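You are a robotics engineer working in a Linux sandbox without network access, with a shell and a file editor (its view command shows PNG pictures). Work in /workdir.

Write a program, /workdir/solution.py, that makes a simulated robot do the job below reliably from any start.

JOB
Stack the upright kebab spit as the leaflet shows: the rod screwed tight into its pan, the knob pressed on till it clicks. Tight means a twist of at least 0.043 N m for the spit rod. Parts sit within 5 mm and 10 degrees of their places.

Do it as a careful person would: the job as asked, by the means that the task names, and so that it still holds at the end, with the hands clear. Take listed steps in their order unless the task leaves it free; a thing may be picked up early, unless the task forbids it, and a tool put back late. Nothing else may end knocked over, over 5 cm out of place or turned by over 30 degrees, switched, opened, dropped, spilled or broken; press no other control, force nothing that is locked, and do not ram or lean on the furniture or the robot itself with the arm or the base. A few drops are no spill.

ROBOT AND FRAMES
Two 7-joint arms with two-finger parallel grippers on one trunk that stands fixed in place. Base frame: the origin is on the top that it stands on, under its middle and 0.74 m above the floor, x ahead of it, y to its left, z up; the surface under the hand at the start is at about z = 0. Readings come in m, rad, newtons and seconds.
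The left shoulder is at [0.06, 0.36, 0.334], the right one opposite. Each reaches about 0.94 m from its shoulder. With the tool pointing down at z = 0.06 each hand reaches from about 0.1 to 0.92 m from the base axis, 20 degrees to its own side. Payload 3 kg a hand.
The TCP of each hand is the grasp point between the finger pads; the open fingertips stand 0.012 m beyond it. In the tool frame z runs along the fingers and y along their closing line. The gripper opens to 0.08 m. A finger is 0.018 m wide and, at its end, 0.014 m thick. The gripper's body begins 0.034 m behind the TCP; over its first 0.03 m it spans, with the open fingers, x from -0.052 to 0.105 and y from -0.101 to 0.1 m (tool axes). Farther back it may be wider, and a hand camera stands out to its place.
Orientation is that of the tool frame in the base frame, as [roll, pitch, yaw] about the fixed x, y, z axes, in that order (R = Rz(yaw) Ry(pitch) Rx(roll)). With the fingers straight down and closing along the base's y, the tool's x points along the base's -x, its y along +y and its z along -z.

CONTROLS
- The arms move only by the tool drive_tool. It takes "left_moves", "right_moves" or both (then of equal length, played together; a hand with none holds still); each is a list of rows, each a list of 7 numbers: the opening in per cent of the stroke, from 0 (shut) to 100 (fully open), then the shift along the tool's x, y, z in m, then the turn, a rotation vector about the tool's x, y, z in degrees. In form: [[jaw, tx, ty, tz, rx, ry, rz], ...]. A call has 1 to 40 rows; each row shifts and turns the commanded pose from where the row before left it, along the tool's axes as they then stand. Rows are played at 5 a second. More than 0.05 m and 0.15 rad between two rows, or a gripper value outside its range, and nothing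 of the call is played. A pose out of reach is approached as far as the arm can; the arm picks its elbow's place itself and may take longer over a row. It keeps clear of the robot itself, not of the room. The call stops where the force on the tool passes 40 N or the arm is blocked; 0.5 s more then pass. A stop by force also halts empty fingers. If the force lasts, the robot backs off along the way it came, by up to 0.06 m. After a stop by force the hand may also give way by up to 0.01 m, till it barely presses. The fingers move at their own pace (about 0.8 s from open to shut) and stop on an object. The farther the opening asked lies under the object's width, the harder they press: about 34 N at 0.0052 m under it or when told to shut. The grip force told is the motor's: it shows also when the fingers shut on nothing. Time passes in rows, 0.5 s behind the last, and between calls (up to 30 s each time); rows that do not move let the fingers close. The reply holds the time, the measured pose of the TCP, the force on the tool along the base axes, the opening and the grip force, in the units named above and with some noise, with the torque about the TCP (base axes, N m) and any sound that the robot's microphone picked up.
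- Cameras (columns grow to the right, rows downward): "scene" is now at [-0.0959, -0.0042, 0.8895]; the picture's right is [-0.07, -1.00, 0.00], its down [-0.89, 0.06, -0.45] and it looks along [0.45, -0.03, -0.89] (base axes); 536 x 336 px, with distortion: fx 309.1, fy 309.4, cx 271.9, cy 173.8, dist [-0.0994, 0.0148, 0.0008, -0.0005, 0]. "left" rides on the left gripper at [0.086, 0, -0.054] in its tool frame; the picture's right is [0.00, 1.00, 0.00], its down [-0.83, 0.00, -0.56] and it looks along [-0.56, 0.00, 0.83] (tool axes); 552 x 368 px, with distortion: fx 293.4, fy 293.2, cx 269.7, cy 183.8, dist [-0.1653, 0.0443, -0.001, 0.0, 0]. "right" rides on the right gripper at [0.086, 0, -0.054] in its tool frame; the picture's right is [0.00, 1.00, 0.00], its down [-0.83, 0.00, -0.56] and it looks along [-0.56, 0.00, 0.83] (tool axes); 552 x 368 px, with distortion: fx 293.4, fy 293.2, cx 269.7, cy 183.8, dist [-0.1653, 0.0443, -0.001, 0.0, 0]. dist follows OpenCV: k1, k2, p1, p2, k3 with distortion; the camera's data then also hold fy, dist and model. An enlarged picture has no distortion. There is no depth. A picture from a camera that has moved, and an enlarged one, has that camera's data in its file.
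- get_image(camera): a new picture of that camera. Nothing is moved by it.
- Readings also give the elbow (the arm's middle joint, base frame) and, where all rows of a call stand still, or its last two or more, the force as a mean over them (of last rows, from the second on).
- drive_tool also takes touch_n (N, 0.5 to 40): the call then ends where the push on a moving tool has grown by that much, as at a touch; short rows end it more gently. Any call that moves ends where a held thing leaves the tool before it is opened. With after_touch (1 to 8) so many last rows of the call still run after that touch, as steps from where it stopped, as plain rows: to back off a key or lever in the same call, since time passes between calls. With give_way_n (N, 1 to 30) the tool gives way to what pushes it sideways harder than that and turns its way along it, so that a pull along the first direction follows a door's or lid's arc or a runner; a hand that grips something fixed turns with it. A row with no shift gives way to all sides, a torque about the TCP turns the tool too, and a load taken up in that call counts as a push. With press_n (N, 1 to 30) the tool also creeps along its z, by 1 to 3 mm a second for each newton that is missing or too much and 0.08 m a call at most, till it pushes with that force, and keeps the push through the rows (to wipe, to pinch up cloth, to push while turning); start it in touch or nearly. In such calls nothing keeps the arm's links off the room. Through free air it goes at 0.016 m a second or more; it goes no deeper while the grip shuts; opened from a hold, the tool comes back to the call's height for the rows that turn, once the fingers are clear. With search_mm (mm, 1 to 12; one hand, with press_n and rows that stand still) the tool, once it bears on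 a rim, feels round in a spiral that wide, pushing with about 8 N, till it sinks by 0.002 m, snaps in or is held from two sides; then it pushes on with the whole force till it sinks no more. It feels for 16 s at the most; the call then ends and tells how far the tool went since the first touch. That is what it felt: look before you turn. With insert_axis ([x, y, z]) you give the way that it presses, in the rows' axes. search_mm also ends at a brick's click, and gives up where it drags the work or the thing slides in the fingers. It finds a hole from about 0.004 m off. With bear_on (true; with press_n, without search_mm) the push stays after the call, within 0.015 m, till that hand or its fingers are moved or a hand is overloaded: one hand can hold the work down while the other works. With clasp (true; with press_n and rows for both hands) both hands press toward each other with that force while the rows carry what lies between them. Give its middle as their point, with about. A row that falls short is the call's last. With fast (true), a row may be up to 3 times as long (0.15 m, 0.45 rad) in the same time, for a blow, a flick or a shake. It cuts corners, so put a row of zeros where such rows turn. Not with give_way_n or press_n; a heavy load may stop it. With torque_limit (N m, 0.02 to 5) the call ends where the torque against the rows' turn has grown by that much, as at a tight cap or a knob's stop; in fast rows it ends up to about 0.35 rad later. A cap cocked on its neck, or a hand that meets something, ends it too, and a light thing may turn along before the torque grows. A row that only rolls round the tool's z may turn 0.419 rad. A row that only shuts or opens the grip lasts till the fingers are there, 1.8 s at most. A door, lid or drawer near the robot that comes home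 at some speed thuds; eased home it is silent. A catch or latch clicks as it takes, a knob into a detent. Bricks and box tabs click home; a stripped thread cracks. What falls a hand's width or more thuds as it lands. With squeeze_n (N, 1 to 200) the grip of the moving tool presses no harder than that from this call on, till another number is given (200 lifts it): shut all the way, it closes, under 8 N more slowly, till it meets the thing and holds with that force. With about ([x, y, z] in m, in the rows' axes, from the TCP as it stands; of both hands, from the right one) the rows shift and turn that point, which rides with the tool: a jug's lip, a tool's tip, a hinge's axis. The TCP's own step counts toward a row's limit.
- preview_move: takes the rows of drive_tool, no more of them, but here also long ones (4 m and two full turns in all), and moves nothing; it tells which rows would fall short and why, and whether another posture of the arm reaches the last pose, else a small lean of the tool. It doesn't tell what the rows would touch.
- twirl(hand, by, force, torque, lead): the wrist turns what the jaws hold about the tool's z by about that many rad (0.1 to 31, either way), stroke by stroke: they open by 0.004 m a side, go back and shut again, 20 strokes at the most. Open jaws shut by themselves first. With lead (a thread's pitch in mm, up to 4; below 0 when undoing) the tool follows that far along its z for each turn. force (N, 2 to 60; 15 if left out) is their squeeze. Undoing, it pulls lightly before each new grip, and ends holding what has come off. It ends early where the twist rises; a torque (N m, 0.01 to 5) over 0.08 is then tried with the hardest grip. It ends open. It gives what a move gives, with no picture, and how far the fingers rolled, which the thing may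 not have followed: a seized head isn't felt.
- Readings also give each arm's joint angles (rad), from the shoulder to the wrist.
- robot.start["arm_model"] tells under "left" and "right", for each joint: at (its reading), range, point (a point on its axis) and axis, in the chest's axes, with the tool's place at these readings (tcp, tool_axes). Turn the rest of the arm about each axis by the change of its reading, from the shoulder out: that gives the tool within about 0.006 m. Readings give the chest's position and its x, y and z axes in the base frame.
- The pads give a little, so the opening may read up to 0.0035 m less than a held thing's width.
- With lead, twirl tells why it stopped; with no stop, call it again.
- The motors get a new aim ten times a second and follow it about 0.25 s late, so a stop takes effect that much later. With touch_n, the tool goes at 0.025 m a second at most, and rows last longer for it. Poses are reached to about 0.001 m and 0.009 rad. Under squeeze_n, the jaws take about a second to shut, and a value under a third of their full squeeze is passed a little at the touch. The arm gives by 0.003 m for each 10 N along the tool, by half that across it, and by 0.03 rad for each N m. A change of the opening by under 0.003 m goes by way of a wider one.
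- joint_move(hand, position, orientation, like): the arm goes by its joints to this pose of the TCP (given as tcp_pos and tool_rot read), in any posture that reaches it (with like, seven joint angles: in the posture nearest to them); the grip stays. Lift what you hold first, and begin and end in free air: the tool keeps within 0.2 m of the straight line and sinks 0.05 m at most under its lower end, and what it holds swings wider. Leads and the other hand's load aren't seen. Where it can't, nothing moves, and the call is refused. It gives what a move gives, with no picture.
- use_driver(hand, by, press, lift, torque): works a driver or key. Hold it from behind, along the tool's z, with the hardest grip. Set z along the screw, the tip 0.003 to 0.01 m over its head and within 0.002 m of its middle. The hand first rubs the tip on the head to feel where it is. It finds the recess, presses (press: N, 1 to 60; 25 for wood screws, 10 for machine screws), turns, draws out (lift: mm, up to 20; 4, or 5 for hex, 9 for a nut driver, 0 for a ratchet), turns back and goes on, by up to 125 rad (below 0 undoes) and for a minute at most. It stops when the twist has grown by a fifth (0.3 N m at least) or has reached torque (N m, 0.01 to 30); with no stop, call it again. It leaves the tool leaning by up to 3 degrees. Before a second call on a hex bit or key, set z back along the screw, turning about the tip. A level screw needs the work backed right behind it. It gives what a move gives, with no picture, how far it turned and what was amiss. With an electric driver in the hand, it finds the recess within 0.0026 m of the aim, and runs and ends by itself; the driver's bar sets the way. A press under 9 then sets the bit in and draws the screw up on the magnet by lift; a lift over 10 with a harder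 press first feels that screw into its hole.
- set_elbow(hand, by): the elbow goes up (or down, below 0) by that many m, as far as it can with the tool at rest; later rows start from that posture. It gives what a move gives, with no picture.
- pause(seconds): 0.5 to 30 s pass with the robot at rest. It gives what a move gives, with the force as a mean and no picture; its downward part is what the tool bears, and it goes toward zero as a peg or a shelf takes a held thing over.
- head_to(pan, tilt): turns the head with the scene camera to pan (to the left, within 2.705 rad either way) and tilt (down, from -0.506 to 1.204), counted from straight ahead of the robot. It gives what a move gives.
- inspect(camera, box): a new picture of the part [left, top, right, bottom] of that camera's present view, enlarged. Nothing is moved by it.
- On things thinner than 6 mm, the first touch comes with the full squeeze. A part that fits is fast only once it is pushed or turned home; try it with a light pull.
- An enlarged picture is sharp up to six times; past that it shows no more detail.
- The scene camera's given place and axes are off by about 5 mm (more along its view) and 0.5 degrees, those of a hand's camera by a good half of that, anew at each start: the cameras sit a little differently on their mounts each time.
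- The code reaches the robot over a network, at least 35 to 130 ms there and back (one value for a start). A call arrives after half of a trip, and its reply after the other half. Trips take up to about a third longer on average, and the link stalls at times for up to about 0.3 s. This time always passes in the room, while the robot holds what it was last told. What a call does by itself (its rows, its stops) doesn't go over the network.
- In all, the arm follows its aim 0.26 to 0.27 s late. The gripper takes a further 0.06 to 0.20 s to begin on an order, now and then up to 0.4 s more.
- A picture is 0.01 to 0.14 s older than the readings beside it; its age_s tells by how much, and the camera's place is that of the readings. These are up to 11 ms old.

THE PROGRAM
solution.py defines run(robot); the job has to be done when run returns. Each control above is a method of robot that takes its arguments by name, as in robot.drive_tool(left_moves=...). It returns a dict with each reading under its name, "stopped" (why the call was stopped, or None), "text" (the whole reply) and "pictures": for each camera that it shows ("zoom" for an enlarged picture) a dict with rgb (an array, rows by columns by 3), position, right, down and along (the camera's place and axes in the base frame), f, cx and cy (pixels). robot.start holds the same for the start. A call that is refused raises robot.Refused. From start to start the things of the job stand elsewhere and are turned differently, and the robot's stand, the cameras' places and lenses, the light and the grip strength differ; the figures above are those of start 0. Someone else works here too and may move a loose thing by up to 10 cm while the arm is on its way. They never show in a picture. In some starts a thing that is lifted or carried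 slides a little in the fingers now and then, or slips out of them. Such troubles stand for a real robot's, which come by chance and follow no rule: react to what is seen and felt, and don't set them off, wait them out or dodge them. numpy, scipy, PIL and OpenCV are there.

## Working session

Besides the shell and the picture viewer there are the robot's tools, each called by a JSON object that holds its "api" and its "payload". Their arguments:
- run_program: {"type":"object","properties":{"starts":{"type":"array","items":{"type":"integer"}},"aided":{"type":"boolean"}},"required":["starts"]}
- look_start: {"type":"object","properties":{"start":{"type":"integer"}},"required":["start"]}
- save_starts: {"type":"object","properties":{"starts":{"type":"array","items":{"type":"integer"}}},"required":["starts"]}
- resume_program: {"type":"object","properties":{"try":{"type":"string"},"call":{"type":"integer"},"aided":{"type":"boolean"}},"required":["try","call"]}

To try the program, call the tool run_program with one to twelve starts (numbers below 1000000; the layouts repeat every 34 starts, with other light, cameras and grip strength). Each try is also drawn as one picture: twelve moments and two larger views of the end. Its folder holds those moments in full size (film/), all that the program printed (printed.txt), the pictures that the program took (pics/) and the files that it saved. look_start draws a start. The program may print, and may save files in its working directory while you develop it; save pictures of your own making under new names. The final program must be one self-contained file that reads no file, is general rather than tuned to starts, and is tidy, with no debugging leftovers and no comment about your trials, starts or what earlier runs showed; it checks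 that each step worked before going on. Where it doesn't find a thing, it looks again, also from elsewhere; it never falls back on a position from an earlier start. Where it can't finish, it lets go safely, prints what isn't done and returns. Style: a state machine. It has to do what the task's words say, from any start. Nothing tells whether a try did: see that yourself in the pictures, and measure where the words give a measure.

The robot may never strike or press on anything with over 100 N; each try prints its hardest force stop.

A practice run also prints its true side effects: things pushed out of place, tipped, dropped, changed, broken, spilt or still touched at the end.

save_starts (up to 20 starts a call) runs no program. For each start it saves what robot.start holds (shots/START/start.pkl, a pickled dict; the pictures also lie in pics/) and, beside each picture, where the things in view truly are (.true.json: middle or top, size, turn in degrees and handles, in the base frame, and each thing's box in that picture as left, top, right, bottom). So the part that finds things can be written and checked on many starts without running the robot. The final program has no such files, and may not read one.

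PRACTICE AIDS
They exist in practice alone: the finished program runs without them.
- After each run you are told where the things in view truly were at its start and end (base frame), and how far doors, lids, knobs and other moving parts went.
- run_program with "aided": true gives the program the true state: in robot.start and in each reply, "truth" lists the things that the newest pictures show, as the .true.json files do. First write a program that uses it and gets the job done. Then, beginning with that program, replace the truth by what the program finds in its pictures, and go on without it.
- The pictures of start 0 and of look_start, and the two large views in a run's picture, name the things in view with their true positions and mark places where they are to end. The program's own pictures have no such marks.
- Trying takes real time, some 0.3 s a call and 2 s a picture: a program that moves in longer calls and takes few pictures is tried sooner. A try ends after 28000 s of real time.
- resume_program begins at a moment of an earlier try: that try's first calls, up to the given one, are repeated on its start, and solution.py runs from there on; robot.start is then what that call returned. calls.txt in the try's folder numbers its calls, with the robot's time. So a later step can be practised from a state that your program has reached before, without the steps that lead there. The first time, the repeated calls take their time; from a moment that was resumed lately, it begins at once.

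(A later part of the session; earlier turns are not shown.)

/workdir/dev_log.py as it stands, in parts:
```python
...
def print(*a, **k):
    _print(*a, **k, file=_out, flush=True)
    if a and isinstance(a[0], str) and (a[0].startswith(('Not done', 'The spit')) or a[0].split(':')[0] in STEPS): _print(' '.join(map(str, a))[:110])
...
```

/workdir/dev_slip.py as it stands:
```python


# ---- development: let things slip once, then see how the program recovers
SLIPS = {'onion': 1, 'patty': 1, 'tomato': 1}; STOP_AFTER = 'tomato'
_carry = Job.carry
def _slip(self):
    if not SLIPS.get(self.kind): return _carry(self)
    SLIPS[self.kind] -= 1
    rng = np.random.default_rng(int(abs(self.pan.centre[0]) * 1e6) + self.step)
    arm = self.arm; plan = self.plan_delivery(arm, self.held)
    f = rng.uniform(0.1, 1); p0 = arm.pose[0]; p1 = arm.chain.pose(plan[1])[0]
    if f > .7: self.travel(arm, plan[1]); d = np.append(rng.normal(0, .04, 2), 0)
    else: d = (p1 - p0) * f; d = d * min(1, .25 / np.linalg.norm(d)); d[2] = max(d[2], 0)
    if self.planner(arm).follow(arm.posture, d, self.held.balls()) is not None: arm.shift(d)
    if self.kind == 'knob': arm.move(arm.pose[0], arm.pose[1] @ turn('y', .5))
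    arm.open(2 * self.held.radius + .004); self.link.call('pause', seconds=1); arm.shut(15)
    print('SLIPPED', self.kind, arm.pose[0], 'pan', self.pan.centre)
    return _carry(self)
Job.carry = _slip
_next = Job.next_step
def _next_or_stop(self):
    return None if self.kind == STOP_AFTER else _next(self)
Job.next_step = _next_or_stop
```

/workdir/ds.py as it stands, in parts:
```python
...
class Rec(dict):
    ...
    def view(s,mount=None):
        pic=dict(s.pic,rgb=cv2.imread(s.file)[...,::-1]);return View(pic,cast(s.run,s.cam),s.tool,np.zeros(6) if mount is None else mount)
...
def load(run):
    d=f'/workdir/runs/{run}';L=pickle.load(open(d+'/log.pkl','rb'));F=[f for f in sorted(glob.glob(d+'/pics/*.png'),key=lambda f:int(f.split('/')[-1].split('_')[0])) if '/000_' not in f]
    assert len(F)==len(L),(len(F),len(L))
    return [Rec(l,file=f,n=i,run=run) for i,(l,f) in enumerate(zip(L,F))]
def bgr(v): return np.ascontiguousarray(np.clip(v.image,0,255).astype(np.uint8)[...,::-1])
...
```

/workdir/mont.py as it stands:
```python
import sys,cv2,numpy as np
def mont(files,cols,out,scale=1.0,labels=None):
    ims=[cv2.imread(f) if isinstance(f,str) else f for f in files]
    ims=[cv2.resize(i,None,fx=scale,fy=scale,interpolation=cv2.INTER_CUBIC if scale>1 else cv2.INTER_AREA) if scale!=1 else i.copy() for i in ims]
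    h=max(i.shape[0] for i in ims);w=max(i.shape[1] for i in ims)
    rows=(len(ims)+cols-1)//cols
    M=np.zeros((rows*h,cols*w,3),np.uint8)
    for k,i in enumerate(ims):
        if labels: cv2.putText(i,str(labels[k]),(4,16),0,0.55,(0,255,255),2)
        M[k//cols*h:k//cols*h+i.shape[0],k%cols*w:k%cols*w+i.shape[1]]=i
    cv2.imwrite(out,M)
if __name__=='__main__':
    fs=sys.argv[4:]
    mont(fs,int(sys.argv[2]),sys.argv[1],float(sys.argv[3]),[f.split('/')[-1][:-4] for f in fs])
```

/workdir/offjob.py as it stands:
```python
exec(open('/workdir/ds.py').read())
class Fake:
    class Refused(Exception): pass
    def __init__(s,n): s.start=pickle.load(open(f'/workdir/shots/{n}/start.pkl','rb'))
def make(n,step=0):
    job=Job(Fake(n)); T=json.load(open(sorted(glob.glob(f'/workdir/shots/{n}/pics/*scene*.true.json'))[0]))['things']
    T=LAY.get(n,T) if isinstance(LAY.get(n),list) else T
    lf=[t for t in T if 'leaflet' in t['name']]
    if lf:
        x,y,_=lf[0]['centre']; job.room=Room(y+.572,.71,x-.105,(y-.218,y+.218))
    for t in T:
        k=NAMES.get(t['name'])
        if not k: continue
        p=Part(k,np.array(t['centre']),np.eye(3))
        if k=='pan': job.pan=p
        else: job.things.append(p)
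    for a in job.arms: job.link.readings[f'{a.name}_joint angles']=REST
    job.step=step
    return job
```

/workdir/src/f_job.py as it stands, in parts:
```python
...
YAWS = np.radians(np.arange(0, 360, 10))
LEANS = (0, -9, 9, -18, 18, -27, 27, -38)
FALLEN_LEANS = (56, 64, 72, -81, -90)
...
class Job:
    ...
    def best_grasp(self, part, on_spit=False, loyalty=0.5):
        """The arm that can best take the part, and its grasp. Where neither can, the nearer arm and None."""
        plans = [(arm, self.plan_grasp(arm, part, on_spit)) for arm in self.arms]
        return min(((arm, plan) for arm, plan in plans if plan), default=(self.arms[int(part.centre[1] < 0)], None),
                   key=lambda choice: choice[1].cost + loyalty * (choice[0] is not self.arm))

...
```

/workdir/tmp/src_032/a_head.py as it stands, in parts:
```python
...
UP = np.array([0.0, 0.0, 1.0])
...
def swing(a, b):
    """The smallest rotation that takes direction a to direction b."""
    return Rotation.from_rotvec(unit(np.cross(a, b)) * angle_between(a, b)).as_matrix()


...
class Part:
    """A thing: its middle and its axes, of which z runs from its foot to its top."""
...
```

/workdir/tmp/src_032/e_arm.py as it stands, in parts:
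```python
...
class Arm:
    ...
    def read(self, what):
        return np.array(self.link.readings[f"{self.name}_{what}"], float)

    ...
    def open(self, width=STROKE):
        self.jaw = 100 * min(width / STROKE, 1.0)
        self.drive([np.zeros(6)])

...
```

{"api": "run_program", "payload": {"starts": [86,87,102,103,104,105], "aided": true}}

```text
start 86: the program ran to its end; ended at 599 s after 269 calls; force stops 0; side effects: none; picture: runs/036_start86/film.png
truly, at the start (base frame, m): spit drip pan middle [0.3, 0.002, 0.01], turned -92.0 degrees; onion slice middle [0.323, -0.172, 0.014], turned -34.0 degrees; kefta patty middle [0.379, 0.181, 0.017], turned 128.0 degrees; tomato slice middle [0.093, -0.112, 0.006], turned -35.0 degrees; kefta patty middle [0.483, 0.332, 0.009], turned -109.0 degrees; zucchini slice middle [0.247, -0.324, 0.015], turned -89.0 degrees; kefta patty middle [0.134, 0.211, 0.009], turned 164.0 degrees; lemon slice middle [0.524, -0.303, 0.006], turned -106.0 degrees; spit rod middle [0.361, 0.317, 0.075], turned -83.0 degrees; spit knob middle [0.17, -0.044, 0.015], turned 58.0 degrees; leaflet middle [0.619, -0.04, 0.133], turned -90.0 degrees; meat board middle [0.364, 0.177, 0.004], turned -91.0 degrees; rod holder middle [0.361, 0.317, 0.02], turned -83.0 degrees
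truly, at the end (base frame, m): spit drip pan middle [0.301, 0.002, 0.01], turned -92.0 degrees; onion slice middle [0.301, 0.001, 0.027], turned -86.0 degrees; kefta patty middle [0.302, 0.002, 0.043], turned 173.0 degrees; tomato slice middle [0.3, 0.002, 0.058], turned -16.0 degrees; kefta patty middle [0.483, 0.332, 0.009], turned -109.0 degrees; zucchini slice middle [0.247, -0.324, 0.015], turned -90.0 degrees; kefta patty middle [0.134, 0.211, 0.009], turned 164.0 degrees; lemon slice middle [0.524, -0.303, 0.006], turned -106.0 degrees; spit rod middle [0.301, 0.002, 0.078], turned -51.0 degrees; spit knob middle [0.17, -0.044, 0.015], turned 58.0 degrees; meat board middle [0.364, 0.177, 0.004], turned -91.0 degrees; leaflet middle [0.619, -0.04, 0.133], turned -90.0 degrees; vegetable board middle [0.34, -0.27, 0.004], turned -90.0 degrees; rod holder middle [0.361, 0.317, 0.02], turned -83.0 degrees; second left window handle middle [0.779, -0.465, 0.637], turned to 0.0 degrees (shut 0.0, open 90.0); second left window sash middle [0.853, -0.211, 0.775], turned to 0.0 degrees (shut 0.0, open 80.0)
truly, parts that move: window sash turns from 0 (shut) to 80 (open) degrees: 0 at the start, 0 to 0 on the way, 0 at the end; second left window handle turns from 0 (shut) to 90 (open) degrees: 0 at the start, 0 to 0 on the way, 0 at the end; second left window sash turns from 0 (shut) to 80 (open) degrees: 0 at the start, 0 to 0 on the way, 0 at the end
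onion: it slipped from the fingers
onion: it is not on the spit
patty: it slipped from the fingers
patty: it is not on the spit
tomato: it slipped from the fingers

start 87: the program ran to its end; ended at 590 s after 259 calls; force stops 0; side effects: none; picture: runs/036_start87/film.png
truly, at the start (base frame, m): spit drip pan middle [0.357, -0.024, 0.01], turned -91.0 degrees; onion slice middle [0.312, -0.301, 0.015], turned -67.0 degrees; kefta patty middle [0.557, 0.286, 0.009], turned 21.0 degrees; tomato slice middle [0.26, -0.196, 0.014], turned 33.0 degrees; kefta patty middle [0.231, 0.128, 0.017], turned -174.0 degrees; zucchini slice middle [0.541, -0.358, 0.007], turned -166.0 degrees; kefta patty middle [0.178, 0.22, 0.014], turned -160.0 degrees; lemon slice middle [0.449, -0.189, 0.011], turned -156.0 degrees; spit rod middle [0.3, 0.309, 0.075], turned -74.0 degrees; spit knob middle [0.496, -0.295, 0.015], turned -85.0 degrees; leaflet middle [0.625, -0.063, 0.133], turned -89.0 degrees; rod holder middle [0.3, 0.309, 0.02], turned -74.0 degrees; meat board middle [0.328, 0.171, 0.004], turned -82.0 degrees
truly, at the end (base frame, m): spit drip pan middle [0.356, -0.026, 0.01], turned -91.0 degrees; onion slice middle [0.357, -0.026, 0.027], turned -68.0 degrees; kefta patty middle [0.557, 0.286, 0.009], turned 21.0 degrees; tomato slice middle [0.356, -0.026, 0.058], turned 60.0 degrees; kefta patty middle [0.356, -0.027, 0.043], turned 76.0 degrees; zucchini slice middle [0.541, -0.358, 0.007], turned -166.0 degrees; kefta patty middle [0.178, 0.22, 0.014], turned -160.0 degrees; lemon slice middle [0.449, -0.189, 0.011], turned -156.0 degrees; spit rod middle [0.356, -0.026, 0.078], turned -151.0 degrees; spit knob middle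 [0.496, -0.295, 0.015], turned -85.0 degrees; meat board middle [0.328, 0.171, 0.004], turned -82.0 degrees; leaflet middle [0.625, -0.063, 0.133], turned -89.0 degrees; vegetable board middle [0.322, -0.251, 0.004], turned -101.0 degrees; rod holder middle [0.3, 0.309, 0.02], turned -74.0 degrees; second left window handle middle [0.779, -0.465, 0.637], turned to 0.0 degrees (shut 0.0, open 90.0); second left window sash middle [0.853, -0.211, 0.775], turned to 0.0 degrees (shut 0.0, open 80.0)
truly, parts that move: window sash turns from 0 (shut) to 80 (open) degrees: 0 at the start, 0 to 0 on the way, 0 at the end; second left window sash turns from 0 (shut) to 80 (open) degrees: 0 at the start, 0 to 0 on the way, 0 at the end; second left window handle turns from 0 (shut) to 90 (open) degrees: 0 at the start, 0 to 0 on the way, 0 at the end
onion: it slipped from the fingers
onion: it is not on the spit
patty: it slipped from the fingers
patty: it is not on the spit
tomato: it slipped from the fingers

start 102: the program ran to its end; ended at 663 s after 296 calls; force stops 0; side effects: none; picture: runs/036_start102/film.png
truly, at the start (base frame, m): spit drip pan middle [0.264, -0.046, 0.01], turned 101.0 degrees; onion slice middle [0.494, -0.321, 0.007], turned -35.0 degrees; kefta patty middle [0.222, 0.302, 0.009], turned 115.0 degrees; tomato slice middle [0.236, -0.327, 0.014], turned -103.0 degrees; kefta patty middle [0.456, 0.171, 0.017], turned -129.0 degrees; zucchini slice middle [0.365, -0.398, 0.007], turned 1.0 degrees; kefta patty middle [0.428, 0.024, 0.009], turned 38.0 degrees; lemon slice middle [0.367, -0.321, 0.014], turned -180.0 degrees; spit rod middle [0.411, 0.33, 0.075], turned -111.0 degrees; spit knob middle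 [0.423, -0.142, 0.015], turned -31.0 degrees; leaflet middle [0.619, -0.04, 0.133], turned -90.0 degrees; rod holder middle [0.411, 0.33, 0.02], turned -111.0 degrees; meat board middle [0.35, 0.169, 0.004], turned -102.0 degrees
truly, at the end (base frame, m): spit drip pan middle [0.264, -0.044, 0.01], turned 101.0 degrees; onion slice middle [0.263, -0.045, 0.027], turned -126.0 degrees; kefta patty middle [0.222, 0.302, 0.009], turned 115.0 degrees; tomato slice middle [0.264, -0.044, 0.058], turned 106.0 degrees; kefta patty middle [0.456, 0.171, 0.017], turned -129.0 degrees; zucchini slice middle [0.365, -0.398, 0.007], turned 1.0 degrees; kefta patty middle [0.263, -0.044, 0.043], turned 43.0 degrees; lemon slice middle [0.367, -0.321, 0.014], turned -180.0 degrees; spit rod middle [0.264, -0.044, 0.078], turned 153.0 degrees; spit knob middle [0.423, -0.142, 0.015], turned -31.0 degrees; meat board middle [0.35, 0.169, 0.004], turned -102.0 degrees; vegetable board middle [0.32, -0.282, 0.004], turned -85.0 degrees; leaflet middle [0.619, -0.04, 0.133], turned -90.0 degrees; rod holder middle [0.411, 0.33, 0.02], turned -111.0 degrees; second left window handle middle [0.779, -0.465, 0.637], turned to 0.0 degrees (shut 0.0, open 90.0); second left window sash middle [0.853, -0.211, 0.775], turned to 0.0 degrees (shut 0.0, open 80.0)
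truly, parts that move: window sash turns from 0 (shut) to 80 (open) degrees: 0 at the start, 0 to 0 on the way, 0 at the end; second left window sash turns from 0 (shut) to 80 (open) degrees: 0 at the start, 0 to 0 on the way, 0 at the end; second left window handle turns from 0 (shut) to 90 (open) degrees: 0 at the start, 0 to 0 on the way, 0 at the end
onion: it slipped from the fingers
onion: it is not on the spit
patty: it slipped from the fingers
tomato: it slipped from the fingers
tomato: it is not on the spit
tomato: the fingers did not close on it

start 103: the program ran to its end; ended at 1162 s after 533 calls; force stops 0; side effects: none; picture: runs/036_start103/film.png
truly, at the start (base frame, m): spit drip pan middle [0.339, -0.057, 0.01], turned -3.0 degrees; onion slice middle [0.564, -0.319, 0.007], turned 138.0 degrees; kefta patty middle [0.485, 0.246, 0.015], turned -14.0 degrees; tomato slice middle [0.177, -0.061, 0.006], turned 176.0 degrees; kefta patty middle [0.258, 0.136, 0.017], turned 178.0 degrees; zucchini slice middle [0.376, -0.277, 0.015], turned -94.0 degrees; kefta patty middle [0.12, 0.13, 0.009], turned 23.0 degrees; lemon slice middle [0.477, -0.198, 0.006], turned 92.0 degrees; spit rod middle [0.43, 0.334, 0.075], turned -80.0 degrees; spit knob middle [0.476, 0.019, 0.015], turned 57.0 degrees; leaflet middle [0.619, -0.04, 0.133], turned -90.0 degrees; rod holder middle [0.43, 0.334, 0.02], turned -80.0 degrees; meat board middle [0.37, 0.18, 0.004], turned -90.0 degrees
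truly, at the end (base frame, m): spit drip pan middle [0.338, -0.056, 0.01], turned -3.0 degrees; onion slice middle [0.338, -0.056, 0.027], turned -100.0 degrees; kefta patty middle [0.485, 0.246, 0.015], turned -14.0 degrees; tomato slice middle [0.277, -0.059, 0.02], turned 178.0 degrees; kefta patty middle [0.338, -0.057, 0.043], turned 161.0 degrees; zucchini slice middle [0.376, -0.277, 0.015], turned -94.0 degrees; kefta patty middle [0.12, 0.13, 0.009], turned 23.0 degrees; lemon slice middle [0.477, -0.198, 0.006], turned 92.0 degrees; spit rod middle [0.338, -0.056, 0.078], turned -128.0 degrees; spit knob middle [0.476, 0.019, 0.015], turned 57.0 degrees; window sash middle [0.217, 0.653, 0.775], turned to 0.0 degrees (shut 0.0, open 80.0); second left window handle middle [0.779, -0.464, 0.637], turned to 0.0 degrees (shut 0.0, open 90.0); second left window sash middle [0.853, -0.211, 0.775], turned to 0.0 degrees (shut 0.0, open 80.0)
truly, parts that move: window sash turns from 0 (shut) to 80 (open) degrees: 0 at the start, 0 to 0 on the way, 0 at the end; second left window sash turns from 0 (shut) to 80 (open) degrees: 0 at the start, 0 to 0 on the way, 0 at the end; second left window handle turns from 0 (shut) to 90 (open) degrees: 0 at the start, 0 to 0 on the way, 0 at the end
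onion: it slipped from the fingers
patty: it slipped from the fingers
tomato: it slipped from the fingers
tomato: it is not on the spit
tomato: neither hand can take it
tomato: neither hand can take it
tomato: neither hand can take it
tomato: neither hand can take it
tomato: neither hand can take it
tomato: neither hand can take it
tomato: neither hand can take it
tomato: neither hand can take it
tomato: neither hand can take it
Not done: tomato, patty, zucchini, patty, lemon, knob

start 104: the program ran to its end; ended at 646 s after 303 calls; force stops 0; side effects: none; picture: runs/036_start104/film.png
truly, at the start (base frame, m): spit drip pan middle [0.355, 0.097, 0.01], turned -95.0 degrees; onion slice middle [0.311, -0.207, 0.015], turned 134.0 degrees; kefta patty middle [0.227, 0.277, 0.015], turned 55.0 degrees; tomato slice middle [0.17, -0.049, 0.006], turned -125.0 degrees; kefta patty middle [0.286, 0.407, 0.009], turned 48.0 degrees; zucchini slice middle [0.099, -0.137, 0.007], turned 117.0 degrees; kefta patty middle [0.149, 0.091, 0.009], turned -1.0 degrees; lemon slice middle [0.5, -0.231, 0.006], turned 57.0 degrees; spit rod middle [0.433, 0.406, 0.075], turned -76.0 degrees; spit knob middle [0.485, 0.12, 0.015], turned 65.0 degrees; leaflet middle [0.619, 0.06, 0.133], turned -90.0 degrees; rod holder middle [0.433, 0.406, 0.02], turned -76.0 degrees; vegetable board middle [0.339, -0.162, 0.004], turned -91.0 degrees; meat board middle [0.37, 0.28, 0.004], turned -90.0 degrees
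truly, at the end (base frame, m): spit drip pan middle [0.355, 0.096, 0.01], turned -96.0 degrees; onion slice middle [0.355, 0.096, 0.027], turned 42.0 degrees; kefta patty middle [0.227, 0.277, 0.015], turned 55.0 degrees; tomato slice middle [0.354, 0.096, 0.058], turned -35.0 degrees; kefta patty middle [0.354, 0.097, 0.043], turned 47.0 degrees; zucchini slice middle [0.099, -0.137, 0.007], turned 117.0 degrees; kefta patty middle [0.149, 0.091, 0.009], turned -1.0 degrees; lemon slice middle [0.5, -0.231, 0.006], turned 57.0 degrees; spit rod middle [0.355, 0.096, 0.078], turned -155.0 degrees; spit knob middle [0.485, 0.12, 0.015], turned 65.0 degrees; leaflet middle [0.619, 0.06, 0.133], turned -90.0 degrees; meat board middle [0.37, 0.28, 0.004], turned -90.0 degrees; vegetable board middle [0.339, -0.162, 0.004], turned -91.0 degrees; rod holder middle [0.433, 0.406, 0.02], turned -76.0 degrees
truly, parts that move: second left window sash turns from 0 (shut) to 80 (open) degrees: 0 at the start, 0 to 0 on the way, 0 at the end
onion: it slipped from the fingers
onion: it is not on the spit
patty: it slipped from the fingers
patty: it is not on the spit
tomato: it slipped from the fingers
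tomato: it is not on the spit

start 105: the program ran to its end; ended at 993 s after 437 calls; force stops 0; side effects: none; picture: runs/036_start105/film.png
truly, at the start (base frame, m): spit drip pan middle [0.248, 0.053, 0.01], turned 170.0 degrees; onion slice middle [0.326, -0.103, 0.013], turned 12.0 degrees; kefta patty middle [0.439, 0.239, 0.017], turned 174.0 degrees; tomato slice middle [0.231, -0.13, 0.012], turned 41.0 degrees; kefta patty middle [0.623, 0.281, 0.009], turned -73.0 degrees; zucchini slice middle [0.268, -0.35, 0.007], turned -105.0 degrees; kefta patty middle [0.432, -0.038, 0.009], turned -113.0 degrees; lemon slice middle [0.437, 0.069, 0.006], turned 32.0 degrees; spit rod middle [0.289, 0.388, 0.075], turned -94.0 degrees; spit knob middle [0.207, -0.242, 0.015], turned 71.0 degrees; leaflet middle [0.623, -0.009, 0.133], turned -89.0 degrees; rod holder middle [0.289, 0.388, 0.02], turned -94.0 degrees; meat board middle [0.37, 0.23, 0.004], turned -90.0 degrees; vegetable board middle [0.34, -0.205, 0.004], turned -88.0 degrees
truly, at the end (base frame, m): spit drip pan middle [0.249, 0.053, 0.01], turned 170.0 degrees; onion slice middle [0.28, -0.008, 0.023], turned 8.0 degrees; kefta patty middle [0.439, 0.239, 0.017], turned 174.0 degrees; tomato slice middle [0.231, -0.13, 0.012], turned 41.0 degrees; kefta patty middle [0.623, 0.281, 0.009], turned -73.0 degrees; zucchini slice middle [0.268, -0.35, 0.007], turned -105.0 degrees; kefta patty middle [0.432, -0.038, 0.009], turned -113.0 degrees; lemon slice middle [0.437, 0.069, 0.006], turned 32.0 degrees; spit rod middle [0.249, 0.053, 0.078], turned -52.0 degrees; spit knob middle [0.207, -0.242, 0.015], turned 71.0 degrees; second left window handle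 middle [0.779, -0.414, 0.637], turned to 0.0 degrees (shut 0.0, open 90.0); window sash middle [0.217, 0.703, 0.775], turned to 0.0 degrees (shut 0.0, open 80.0)
truly, parts that move: window sash turns from 0 (shut) to 80 (open) degrees: 0 at the start, 0 to 0 on the way, 0 at the end; second left window sash turns from 0 (shut) to 80 (open) degrees: 0 at the start, 0 to 0 on the way, 0 at the end; second left window handle turns from 0 (shut) to 90 (open) degrees: 0 at the start, 0 to 0 on the way, 0 at the end
onion: it slipped from the fingers
onion: it is not on the spit
onion: neither hand can take it
onion: neither hand can take it
onion: neither hand can take it
onion: neither hand can take it
onion: neither hand can take it
onion: neither hand can take it
onion: neither hand can take it
onion: neither hand can take it
onion: neither hand can take it
Not done: onion, patty, tomato, patty, zucchini, patty, lemon, knob
```

```bash
cd /workdir; grep -h "fit_loose\|SLIPPED" runs/036_start103/log.txt | tail -7 | cut -c1-170; grep -h "fit_loose\|SLIPPED" runs/036_start105/log.txt | tail -4 | cut -c1-170; grep -A12 "SLIPPED tomato" runs/036_start102/log.txt | cut -c1-170;  grep -B6 -A8 "did not close" runs/036_start102/log.txt | cut -c1-200
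cat > t54.py <<'EOF'
exec(open('ds.py').read()); ims=[]
for run,kind in (('036_start103','tomato'),('036_start105','onion')):
    R=load(run); L=[r for r in R if r.state=='examine' and r.kind==kind][-2:]
    ims.append(np.hstack([cv2.resize(bgr(r.view()),(480,320)) for r in L]))
cv2.imwrite('tmp/a.png',np.vstack(ims))
EOF
python3 t54.py
```

```text
      fit_loose tomato [ 0.2765 -0.0582  0.0191] tilt 16.4 s=[0.76 0.79] err [-0.5  0.8 -0.9] tilt 17
      fit_loose tomato [ 0.2758 -0.0595  0.02  ] tilt 17.0 s=[0.91 0.69] err [-1.2 -0.5  0. ] tilt 17
      fit_loose tomato [ 0.2761 -0.0594  0.0206] tilt 15.8 s=[0.82 0.76] err [-0.9 -0.4  0.6] tilt 17
      fit_loose tomato [ 0.2773 -0.0586  0.0206] tilt 16.1 s=[0.83 0.85] err [0.3 0.4 0.6] tilt 17
      fit_loose tomato [ 0.2754 -0.0595  0.0199] tilt 16.3 s=[0.77 0.84] err [-1.6 -0.5 -0.1] tilt 17
      fit_loose tomato [ 0.2768 -0.0592  0.0196] tilt 17.0 s=[0.79 0.73] err [-0.2 -0.2 -0.4] tilt 17
      fit_loose tomato [ 0.2756 -0.0596  0.0204] tilt 17.5 s=[0.79 0.91] err [-1.4 -0.6  0.4] tilt 17
      fit_loose onion [ 0.2802 -0.0082  0.0234] tilt 20.9 s=[0.85 0.89] err [ 0.2 -0.2  0.4] tilt 21
      fit_loose onion [ 0.2804 -0.0081  0.0229] tilt 20.4 s=[0.85 0.92] err [ 0.4 -0.1 -0.1] tilt 21
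      fit_loose onion [ 0.2808 -0.0081  0.0234] tilt 20.9 s=[0.87 0.89] err [ 0.8 -0.1  0.4] tilt 21
      fit_loose onion [ 0.2803 -0.0083  0.0228] tilt 20.3 s=[0.81 0.86] err [ 0.3 -0.3 -0.2] tilt 21
SLIPPED tomato [ 0.2535 -0.1515  0.1603] pan [ 0.265  -0.0456  0.01  ]
tomato: it slipped from the fingers
527s recover tomato left pics=58 cpu=0.0
  THINGS lem 1.20 [ 0.37 -0.32] tom 1.19 [ 0.26 -0.16] zuc 1.13 [ 0.37 -0.4 ] pat 0.98 [0.47 0.17] kno 0.98 [ 0.44 -0.15] pat 0.97 [0.23 0.3 ] hol 0.87 [0.42 0.33] hol 0.
532s survey tomato left pics=63 cpu=2.4
      fit_pan verify d=[-1.8  1.4] s=[0.77] err [-0.9  0.8  0. ] tilt 0
      fit_on_spit None
540s verify tomato left pics=65 cpu=1.7
tomato: it is not on the spit
540s recover tomato left pics=65 cpu=0.0
  THINGS lem 1.20 [ 0.37 -0.32] tom 1.19 [ 0.26 -0.16] zuc 1.13 [ 0.37 -0.4 ] kno 0.99 [ 0.44 -0.15] pat 0.98 [0.47 0.17] pat 0.98 [0.23 0.3 ] hol 0.88 [0.42 0.33]
548s survey tomato left pics=70 cpu=2.4
      fit_loose tomato [ 0.2543 -0.1561  0.0139] tilt 18.9 s=[0.72 0.79] err [-0.7  0.9 -0.1] tilt 19
  THINGS lem 1.20 [ 0.37 -0.32] tom 1.19 [ 0.26 -0.16] zuc 1.13 [ 0.37 -0.4 ] kno 0.99 [ 0.44 -0.15] pat 0.98 [0.47 0.17] pat 0.98 [0.23 0.3 ] hol 0.88 [0.42 0.33]
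548s survey tomato left pics=70 cpu=2.4
      fit_loose tomato [ 0.2543 -0.1561  0.0139] tilt 18.9 s=[0.72 0.79] err [-0.7  0.9 -0.1] tilt 19
  HOVER tomato left lean=18 cost=2.2 z=0.0142
      fit_loose tomato [ 0.2544 -0.1564  0.0143] tilt 19.5 s=[0.75 0.68 0.81] err [-0.6  0.6  0.3] tilt 19
    [grasp] drive_tool t=590.1 p=[ 0.2531 -0.16    0.0258] F=[-0.7  0.8  2.9] w=0.0001  stopped in row 1 (left hand): the held thing left the tool []
tomato: the fingers did not close on it
594s recover tomato left pics=73 cpu=0.0
  THINGS lem 1.20 [ 0.37 -0.32] zuc 1.12 [ 0.37 -0.4 ] tom 1.10 [ 0.29 -0.16] kno 0.98 [ 0.44 -0.15] pat 0.98 [0.47 0.17] pat 0.97 [0.23 0.3 ] hol 0.87 [0.42 0.33] hol 0.41 [ 0.52 -0.48]
600s survey tomato left pics=78 cpu=2.2
      fit_loose tomato [ 0.2873 -0.1534  0.0061] tilt 0.0 s=[0.84 0.81] err [-0.7 -0.4  0.1] tilt 0
  HOVER tomato left lean=0 cost=5.8 z=0.0175
      fit_loose tomato [ 0.2871 -0.1533  0.0061] tilt 0.0 s=[0.83 0.78 0.82] err [-0.9 -0.3  0.1] tilt 0
      fit_pan carry d=[-0.1 -0. ] s=[0.87] err [-1.  -0.2  0. ] tilt 0
      fit_held d=[ 4.9  0.2 -1.2] tip=[-23.   -0.6] s=[0.77] err [-0.6  0.3  0.6] tilt 24
```

View /workdir/tmp/a.png

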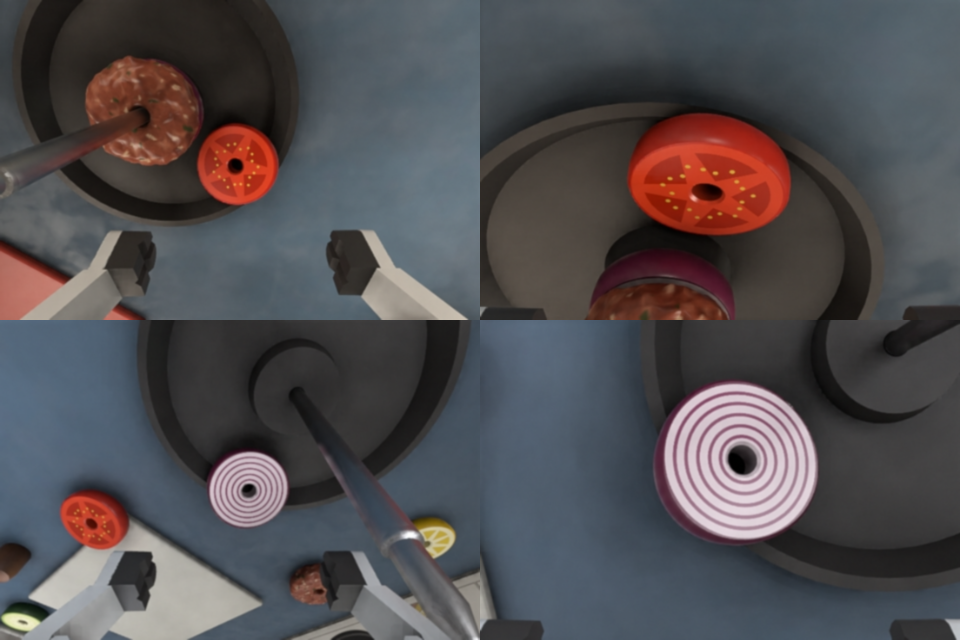

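```bash
cd /workdir && cat > t55.py <<'EOF'
exec(open('offjob.py').read())
LEANS=eval(sys.argv[1])
for n in (1,3):
  for step,kind in ((1,'onion'),(5,'zucchini')):
    job=make(n,step); job.things=[]; pan=job.pan.centre
    for r,z,tilt in ((.054,.012,0),(.062,.02,17),(.068,.023,21),(.08,.026,10),(.05,.02,-20)):
        row=[]
        for a in np.radians(range(0,360,45)):
            d=np.array([math.cos(a),math.sin(a),0]); ax=UP*math.cos(math.radians(tilt))-d*math.sin(math.radians(tilt))
            p=Part(kind,pan*[1,1,0]+r*d+z*UP,swing(UP,ax)); t=time.time()
            arm,plan=job.best_grasp(p)
            row.append(f"{arm.name[0]}{math.degrees(math.asin(np.clip(plan.rotation[:,0]@ax,-1,1))):+4.0f}({plan.cost:4.1f})" if plan else '    .      ')
        print(n,kind[:3],r,' '.join(row),f'{time.time()-t:.1f}s',flush=True)
EOF
python3 t55.py "(0,-9,9,-18,18,-27,27,-38,38,47,56)"
```

```text
1 oni 0.054 l +18(12.7) l +18(12.5) l +18(12.8) l +18(12.8) l +18(12.8) l +18(12.5) l +18(12.7) l +18(12.5) 0.6s
1 oni 0.062 l -38( 8.4) l -38( 8.3) l -38( 8.4) l -38( 8.5) l -38( 9.0) l -38( 8.8) l -38( 8.4) l -38( 8.4) 0.5s
1 oni 0.068 l -38( 8.8) l -38( 8.7) l -38( 8.8) l -38( 9.0) l -38( 9.0) l -38( 8.9) l -38( 8.9) l -38( 8.8) 0.5s
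1 oni 0.08 l  +9( 3.4) l  +9( 3.4) l  +9( 3.5) l  +9( 3.6) l  +9( 3.5) l  +9( 3.4) l  +9( 3.4) l  +9( 3.5) 0.6s
1 oni 0.05 l  +0(10.3) l  +0(10.4) l  -0(10.5) l  -0(10.7) l  -0(10.6) l  +0(10.4) l  +0(10.3) l  +0(10.3) 0.6s
1 zuc 0.054 l +38(15.1) l +38(15.6) l +38(15.3) l +38(16.0) l +38(15.2) l +38(15.6) l +38(15.1) l +38(15.7) 0.6s
1 zuc 0.062 l -38( 8.8) l -38( 8.7) l -38( 8.8) l -38( 8.9) l -38( 9.4) l -38( 9.2) l -38( 8.8) l -38( 8.8) 0.5s
1 zuc 0.068 l -38( 8.8) l -38( 8.8) l -38( 8.8) l -38( 9.0) l -38( 9.1) l -38( 9.0) l -38( 8.9) l -38( 8.9) 0.6s
1 zuc 0.08 l +18( 4.4) l +18( 4.4) l +18( 4.5) l +18( 4.7) l +18( 4.5) l +18( 4.4) l +18( 4.4) l +18( 4.4) 0.7s
1 zuc 0.05 l  -9(11.3) l  -9(11.4) l  -9(11.5) r  -9(11.8) l  -9(11.8) l  +0(12.0) l  -9(11.5) l  -9(11.3) 0.7s
3 oni 0.054 l +18(12.9) l +18(12.8) r +18(12.7) r +18(12.5) l +18(13.2) l +18(12.7) l +18(12.9) l +18(12.7) 0.6s
3 oni 0.062 l -38( 8.4) l -38( 8.4) r -38( 8.4) r -38( 8.6)     .       l -38( 8.7) l -38( 8.5) l -38( 8.5) 0.6s
3 oni 0.068 l -38( 8.8) l -38( 8.8) r -38( 8.8) r -38( 9.1) l -38(10.1) l -38( 9.2) l -38( 8.9) l -38( 8.9) 0.7s
3 oni 0.08 l  +9( 3.8) l  +9( 3.9) r  +9( 3.5) r  +9( 3.6) l  +9( 4.0) l  +9( 4.0) l  +9( 3.8) l  +9( 3.8) 0.7s
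3 oni 0.05 l  +0(10.8) r  +0(10.4) r  +0(10.4) r  +0(10.5) r  -9(12.7) l  -9(12.8) l  +0(10.7) l  +0(10.7) 0.8s
3 zuc 0.054 l +38(15.1) l +38(15.6) l +38(15.6) r +38(15.6) r +38(16.8) l +38(15.6) l +38(15.1) l +38(15.7) 0.6s
3 zuc 0.062 l -38( 8.8) l -38( 8.8) r -38( 8.8) r -38( 9.1)     .       l -38( 9.1) l -38( 8.9) l -38( 8.9) 0.6s
3 zuc 0.068 l -38( 8.9) l -38( 8.9) l -38( 9.3) r -38( 9.2) l -38(10.1) l -38( 9.3) l -38( 9.0) l -38( 9.0) 0.7s
3 zuc 0.08 l +18( 4.6) l +18( 4.7) r +18( 4.4) r +18( 4.4) l +18( 5.3) l +27( 5.2) l +18( 4.6) l +18( 4.7) 0.8s
3 zuc 0.05 l  -9(11.7) r  -9(11.4) r  -9(11.5) r  -9(11.9)     .       l  -9(12.6) l  -9(11.7) l  -9(11.6) 0.7s
```

```bash
cd /workdir && sed -i 's/^LEANS = (0, -9, 9, -18, 18, -27, 27, -38)/LEANS = (0, -9, 9, -18, 18, -27, 27, -38, 38)/' src/f_job.py && grep -n "^LEANS" src/f_job.py && sed -i "s/^SLIPS = .*/SLIPS = dict.fromkeys(SLICES + ('knob',), 1); STOP_AFTER = None/" dev_slip.py && ./build.sh dev_log.py dev_slip.py
```

```text
11:LEANS = (0, -9, 9, -18, 18, -27, 27, -38, 38)
1684 solution.py
```

{"api": "run_program", "payload": {"starts": [103,105,106,107,108,109], "aided": true}}

```text
start 103: the program ran to its end; ended at 1109 s after 571 calls; force stops 0; side effects: none; picture: runs/037_start103/film.png
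truly, at the start (base frame, m): spit drip pan middle [0.339, -0.057, 0.01], turned -3.0 degrees; onion slice middle [0.564, -0.319, 0.007], turned 138.0 degrees; kefta patty middle [0.485, 0.246, 0.015], turned -14.0 degrees; tomato slice middle [0.177, -0.061, 0.006], turned 176.0 degrees; kefta patty middle [0.258, 0.136, 0.017], turned 178.0 degrees; zucchini slice middle [0.376, -0.277, 0.015], turned -94.0 degrees; kefta patty middle [0.12, 0.13, 0.009], turned 23.0 degrees; lemon slice middle [0.477, -0.198, 0.006], turned 92.0 degrees; spit rod middle [0.43, 0.334, 0.075], turned -80.0 degrees; spit knob middle [0.476, 0.019, 0.015], turned 57.0 degrees; leaflet middle [0.619, -0.04, 0.133], turned -90.0 degrees; rod holder middle [0.43, 0.334, 0.02], turned -80.0 degrees; meat board middle [0.37, 0.18, 0.004], turned -90.0 degrees
truly, at the end (base frame, m): spit drip pan middle [0.338, -0.056, 0.01], turned -3.0 degrees; onion slice middle [0.339, -0.057, 0.027], turned -95.0 degrees; kefta patty middle [0.338, -0.056, 0.073], turned 23.0 degrees; kefta patty middle [0.339, -0.058, 0.043], turned 175.0 degrees; kefta patty middle [0.338, -0.056, 0.104], turned -46.0 degrees; lemon slice middle [0.339, -0.057, 0.119], turned 172.0 degrees; spit rod middle [0.338, -0.056, 0.078], turned -125.0 degrees; spit knob middle [0.344, -0.064, 0.154], turned -108.0 degrees; window sash middle [0.217, 0.653, 0.775], turned to 0.0 degrees (shut 0.0, open 80.0); second left window handle middle [0.779, -0.464, 0.637], turned to 0.0 degrees (shut 0.0, open 90.0); second left window sash middle [0.853, -0.211, 0.775], turned to 0.0 degrees (shut 0.0, open 80.0)
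truly, parts that move: window sash turns from 0 (shut) to 80 (open) degrees: 0 at the start, 0 to 0 on the way, 0 at the end; second left window sash turns from 0 (shut) to 80 (open) degrees: 0 at the start, 0 to 0 on the way, 0 at the end; second left window handle turns from 0 (shut) to 90 (open) degrees: 0 at the start, 0 to 0 on the way, 0 at the end
onion: it slipped from the fingers
patty: it slipped from the fingers
tomato: it slipped from the fingers
zucchini: it slipped from the fingers
zucchini: it is not on the spit
lemon: it slipped from the fingers
lemon: it is not on the spit
knob: the fingers did not close on it
knob: it slipped from the fingers
knob: it is not on the spit
knob: the fingers met something on their way down
knob: it is not where it seemed to be
knob: the fingers met something on their way down
knob: the fingers met something on their way down
knob: it is not where it seemed to be
knob: the fingers met something on their way down
knob: the fingers met something on their way down
knob: the fingers met something on their way down
Not done: knob

start 105: the program ran to its end; ended at 995 s after 452 calls; force stops 0; side effects: none; picture: runs/037_start105/film.png
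truly, at the start (base frame, m): spit drip pan middle [0.248, 0.053, 0.01], turned 170.0 degrees; onion slice middle [0.326, -0.103, 0.013], turned 12.0 degrees; kefta patty middle [0.439, 0.239, 0.017], turned 174.0 degrees; tomato slice middle [0.231, -0.13, 0.012], turned 41.0 degrees; kefta patty middle [0.623, 0.281, 0.009], turned -73.0 degrees; zucchini slice middle [0.268, -0.35, 0.007], turned -105.0 degrees; kefta patty middle [0.432, -0.038, 0.009], turned -113.0 degrees; lemon slice middle [0.437, 0.069, 0.006], turned 32.0 degrees; spit rod middle [0.289, 0.388, 0.075], turned -94.0 degrees; spit knob middle [0.207, -0.242, 0.015], turned 71.0 degrees; leaflet middle [0.623, -0.009, 0.133], turned -89.0 degrees; rod holder middle [0.289, 0.388, 0.02], turned -94.0 degrees; meat board middle [0.37, 0.23, 0.004], turned -90.0 degrees; vegetable board middle [0.34, -0.205, 0.004], turned -88.0 degrees
truly, at the end (base frame, m): spit drip pan middle [0.248, 0.052, 0.01], turned 170.0 degrees; onion slice middle [0.273, 0.007, 0.018], turned 9.0 degrees; kefta patty middle [0.439, 0.239, 0.017], turned 174.0 degrees; tomato slice middle [0.231, -0.13, 0.012], turned 41.0 degrees; kefta patty middle [0.623, 0.281, 0.009], turned -73.0 degrees; zucchini slice middle [0.268, -0.35, 0.007], turned -105.0 degrees; kefta patty middle [0.432, -0.038, 0.009], turned -113.0 degrees; lemon slice middle [0.437, 0.069, 0.006], turned 32.0 degrees; spit rod middle [0.248, 0.052, 0.078], turned -52.0 degrees; spit knob middle [0.207, -0.242, 0.015], turned 71.0 degrees; second left window handle middle [0.779, -0.414, 0.637], turned to 0.0 degrees (shut 0.0, open 90.0); window sash middle [0.217, 0.703, 0.775], turned to 0.0 degrees (shut 0.0, open 80.0)
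truly, parts that move: window sash turns from 0 (shut) to 80 (open) degrees: 0 at the start, 0 to 0 on the way, 0 at the end; second left window sash turns from 0 (shut) to 80 (open) degrees: 0 at the start, 0 to 0 on the way, 0 at the end; second left window handle turns from 0 (shut) to 90 (open) degrees: 0 at the start, 0 to 0 on the way, 0 at the end
onion: it slipped from the fingers
onion: it is not on the spit
onion: the fingers did not close on it
onion: neither hand can take it
onion: neither hand can take it
onion: neither hand can take it
onion: neither hand can take it
onion: neither hand can take it
onion: neither hand can take it
onion: neither hand can take it
onion: neither hand can take it
Not done: onion, patty, tomato, patty, zucchini, patty, lemon, knob

start 106: the program ran to its end; ended at 1483 s after 812 calls; force stops 0; side effects: none; picture: runs/037_start106/film.png
truly, at the start (base frame, m): spit drip pan middle [0.347, 0.041, 0.01], turned 82.0 degrees; onion slice middle [0.417, -0.295, 0.015], turned -141.0 degrees; kefta patty middle [0.189, -0.045, 0.009], turned -98.0 degrees; tomato slice middle [0.266, -0.135, 0.014], turned -35.0 degrees; kefta patty middle [0.182, 0.109, 0.009], turned 133.0 degrees; zucchini slice middle [0.128, -0.192, 0.007], turned -39.0 degrees; kefta patty middle [0.528, 0.362, 0.009], turned -127.0 degrees; lemon slice middle [0.315, -0.352, 0.006], turned 149.0 degrees; spit rod middle [0.282, 0.361, 0.075], turned -65.0 degrees; spit knob middle [0.479, -0.004, 0.015], turned -132.0 degrees; leaflet middle [0.619, 0.01, 0.133], turned -90.0 degrees; rod holder middle [0.282, 0.361, 0.02], turned -65.0 degrees; meat board middle [0.37, 0.23, 0.004], turned -90.0 degrees; vegetable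 board middle [0.328, -0.213, 0.004], turned -87.0 degrees
truly, at the end (base frame, m): spit drip pan middle [0.347, 0.041, 0.01], turned 82.0 degrees; onion slice middle [0.347, 0.041, 0.027], turned 16.0 degrees; kefta patty middle [0.346, 0.041, 0.043], turned -134.0 degrees; tomato slice middle [0.347, 0.041, 0.058], turned -14.0 degrees; kefta patty middle [0.347, 0.04, 0.073], turned 105.0 degrees; kefta patty middle [0.347, 0.042, 0.104], turned -77.0 degrees; lemon slice middle [0.348, 0.041, 0.119], turned 4.0 degrees; spit rod middle [0.347, 0.041, 0.078], turned -103.0 degrees; spit knob middle [0.377, 0.007, 0.019], turned -61.0 degrees; second left window handle middle [0.779, -0.414, 0.637], turned to 0.0 degrees (shut 0.0, open 90.0); window sash middle [0.217, 0.703, 0.775], turned to 0.0 degrees (shut 0.0, open 80.0)
truly, parts that move: window sash turns from 0 (shut) to 80 (open) degrees: 0 at the start, 0 to 0 on the way, 0 at the end; second left window sash turns from 0 (shut) to 80 (open) degrees: 0 at the start, 0 to 0 on the way, 0 at the end; second left window handle turns from 0 (shut) to 90 (open) degrees: 0 at the start, 0 to 0 on the way, 0 at the end
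onion: it slipped from the fingers
onion: it is not on the spit
patty: it slipped from the fingers
tomato: it slipped from the fingers
tomato: it is not on the spit
zucchini: it slipped from the fingers
zucchini: it is not on the spit
lemon: it slipped from the fingers
lemon: it is not on the spit
knob: it slipped from the fingers
knob: it is not on the spit
knob: neither hand can take it
knob: the fingers did not close on it
knob: the fingers met something on their way down
knob: the fingers met something on their way down
knob: the fingers met something on their way down
knob: it lies otherwise than it seemed to
knob: it does not go in
knob: there is no clear path for the left arm
knob: it does not go in
Not done: knob

start 107: the program ran to its end; ended at 1022 s after 453 calls; force stops 0; side effects: none; picture: runs/037_start107/film.png
truly, at the start (base frame, m): spit drip pan middle [0.297, -0.011, 0.01], turned -88.0 degrees; onion slice middle [0.034, -0.218, 0.007], turned -9.0 degrees; kefta patty middle [0.142, 0.062, 0.009], turned 149.0 degrees; tomato slice middle [0.12, -0.184, 0.006], turned -46.0 degrees; kefta patty middle [0.203, 0.199, 0.017], turned 63.0 degrees; zucchini slice middle [0.309, -0.292, 0.015], turned 109.0 degrees; kefta patty middle [0.497, 0.341, 0.009], turned -82.0 degrees; lemon slice middle [0.42, 0.128, 0.006], turned 99.0 degrees; spit rod middle [0.302, 0.355, 0.075], turned -120.0 degrees; spit knob middle [0.435, 0.035, 0.015], turned -164.0 degrees; leaflet middle [0.572, 0.035, 0.133], turned -91.0 degrees; rod holder middle [0.302, 0.355, 0.02], turned -120.0 degrees; meat board middle [0.32, 0.23, 0.004], turned -90.0 degrees
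truly, at the end (base frame, m): spit drip pan middle [0.298, -0.013, 0.01], turned -88.0 degrees; onion slice middle [0.298, -0.013, 0.027], turned 29.0 degrees; kefta patty middle [0.247, 0.009, 0.028], turned 136.0 degrees; tomato slice middle [0.297, -0.012, 0.058], turned -166.0 degrees; kefta patty middle [0.297, -0.012, 0.073], turned 43.0 degrees; zucchini slice middle [0.297, -0.013, 0.088], turned 49.0 degrees; kefta patty middle [0.298, -0.013, 0.043], turned -7.0 degrees; lemon slice middle [0.42, 0.128, 0.006], turned 99.0 degrees; spit knob middle [0.435, 0.035, 0.015], turned -164.0 degrees; second left window handle middle [0.729, -0.414, 0.637], turned to 0.0 degrees (shut 0.0, open 90.0); second left window sash middle [0.803, -0.161, 0.775], turned to 0.0 degrees (shut 0.0, open 80.0)
truly, parts that move: second left window sash turns from 0 (shut) to 80 (open) degrees: 0 at the start, 0 to 0 on the way, 0 at the end; second left window handle turns from 0 (shut) to 90 (open) degrees: 0 at the start, 0 to 0 on the way, 0 at the end
onion: it slipped from the fingers
onion: it is not on the spit
patty: it slipped from the fingers
patty: it is not on the spit
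tomato: it slipped from the fingers
tomato: it is not on the spit
zucchini: it slipped from the fingers
zucchini: it is not on the spit
patty: there is no clear path for the left arm
patty: there is no clear path for the left arm
patty: there is no clear path for the left arm
patty: there is no clear path for the left arm
patty: there is no clear path for the left arm
patty: there is no clear path for the left arm
patty: there is no clear path for the left arm
patty: there is no clear path for the left arm
patty: there is no clear path for the left arm
patty: there is no clear path for the left arm
patty: there is no clear path for the left arm
Not done: patty, lemon, knob

start 108: the program ran to its end; ended at 903 s after 452 calls; force stops 0; side effects: none; picture: runs/037_start108/film.png
truly, at the start (base frame, m): spit drip pan middle [0.228, 0.03, 0.01], turned 179.0 degrees; onion slice middle [0.388, -0.285, 0.015], turned -42.0 degrees; kefta patty middle [0.437, 0.421, 0.009], turned 77.0 degrees; tomato slice middle [0.49, -0.236, 0.01], turned 1.0 degrees; kefta patty middle [0.229, 0.191, 0.009], turned 47.0 degrees; zucchini slice middle [0.144, -0.167, 0.007], turned 152.0 degrees; kefta patty middle [0.227, 0.33, 0.017], turned 72.0 degrees; lemon slice middle [0.457, -0.112, 0.014], turned -94.0 degrees; spit rod middle [0.314, 0.43, 0.075], turned -120.0 degrees; spit knob middle [0.353, 0.038, 0.015], turned -48.0 degrees; leaflet middle [0.619, 0.06, 0.133], turned -90.0 degrees; rod holder middle [0.314, 0.43, 0.02], turned -120.0 degrees; meat board middle [0.303, 0.262, 0.004], turned -107.0 degrees
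truly, at the end (base frame, m): spit drip pan middle [0.228, 0.03, 0.01], turned 179.0 degrees; onion slice middle [0.228, 0.03, 0.027], turned -174.0 degrees; kefta patty middle [0.228, 0.029, 0.104], turned 7.0 degrees; tomato slice middle [0.229, 0.029, 0.058], turned -18.0 degrees; kefta patty middle [0.229, 0.029, 0.073], turned 16.0 degrees; zucchini slice middle [0.228, 0.029, 0.088], turned -179.0 degrees; kefta patty middle [0.228, 0.03, 0.043], turned 36.0 degrees; lemon slice middle [0.228, 0.03, 0.119], turned -104.0 degrees; spit knob middle [0.228, 0.03, 0.145], turned -72.0 degrees; second left window handle middle [0.779, -0.364, 0.637], turned to 0.0 degrees (shut 0.0, open 90.0)
truly, parts that move: second left window sash turns from 0 (shut) to 80 (open) degrees: 0 at the start, 0 to 0 on the way, 0 at the end; second left window handle turns from 0 (shut) to 90 (open) degrees: 0 at the start, 0 to 0 on the way, 0 at the end
onion: it slipped from the fingers
onion: it is not on the spit
patty: it slipped from the fingers
tomato: it slipped from the fingers
tomato: it is not on the spit
zucchini: it slipped from the fingers
lemon: it slipped from the fingers
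knob: it slipped from the fingers
knob: it is not on the spit
The spit is stacked.

start 109: the program ran to its end; ended at 1614 s after 947 calls; force stops 0; side effects: none; picture: runs/037_start109/film.png
truly, at the start (base frame, m): spit drip pan middle [0.287, -0.045, 0.01], turned 160.0 degrees; onion slice middle [0.427, -0.359, 0.015], turned -103.0 degrees; kefta patty middle [0.415, 0.328, 0.009], turned 110.0 degrees; tomato slice middle [0.257, -0.235, 0.014], turned 177.0 degrees; kefta patty middle [0.463, -0.089, 0.009], turned -111.0 degrees; zucchini slice middle [0.196, -0.337, 0.007], turned -69.0 degrees; kefta patty middle [0.201, 0.12, 0.009], turned -13.0 degrees; lemon slice middle [0.303, -0.356, 0.014], turned 87.0 degrees; spit rod middle [0.314, 0.339, 0.075], turned -99.0 degrees; spit knob middle [0.462, 0.093, 0.015], turned -77.0 degrees; leaflet middle [0.622, -0.068, 0.133], turned -91.0 degrees; rod holder middle [0.314, 0.339, 0.02], turned -99.0 degrees; meat board middle [0.37, 0.18, 0.004], turned -90.0 degrees; vegetable board middle [0.34, -0.27, 0.004], turned -90.0 degrees
truly, at the end (base frame, m): spit drip pan middle [0.287, -0.046, 0.01], turned 160.0 degrees; onion slice middle [0.287, -0.047, 0.027], turned -164.0 degrees; kefta patty middle [0.287, -0.046, 0.043], turned 29.0 degrees; kefta patty middle [0.286, -0.046, 0.104], turned -123.0 degrees; kefta patty middle [0.286, -0.046, 0.073], turned -55.0 degrees; lemon slice middle [0.287, -0.047, 0.119], turned 43.0 degrees; spit knob middle [0.324, -0.004, 0.019], turned 65.0 degrees; window sash middle [0.217, 0.653, 0.775], turned to 0.0 degrees (shut 0.0, open 80.0); second left window handle middle [0.779, -0.464, 0.637], turned to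 0.0 degrees (shut 0.0, open 90.0); second left window sash middle [0.853, -0.211, 0.775], turned to 0.0 degrees (shut 0.0, open 80.0)
truly, parts that move: window sash turns from 0 (shut) to 80 (open) degrees: 0 at the start, 0 to 0 on the way, 0 at the end; second left window sash turns from 0 (shut) to 80 (open) degrees: 0 at the start, 0 to 0 on the way, 0 at the end; second left window handle turns from 0 (shut) to 90 (open) degrees: 0 at the start, 0 to 0 on the way, 0 at the end
onion: it slipped from the fingers
onion: it is not on the spit
patty: it slipped from the fingers
patty: it is not on the spit
tomato: it slipped from the fingers
zucchini: it slipped from the fingers
zucchini: it is not on the spit
lemon: it slipped from the fingers
lemon: it is not on the spit
knob: it slipped from the fingers
knob: it is not on the spit
knob: neither hand can take it
knob: the fingers did not close on it
knob: it does not go in
knob: it does not go in
knob: it does not go in
knob: it does not go in
knob: it does not go in
knob: it does not go in
knob: it does not go in
Not done: knob
```

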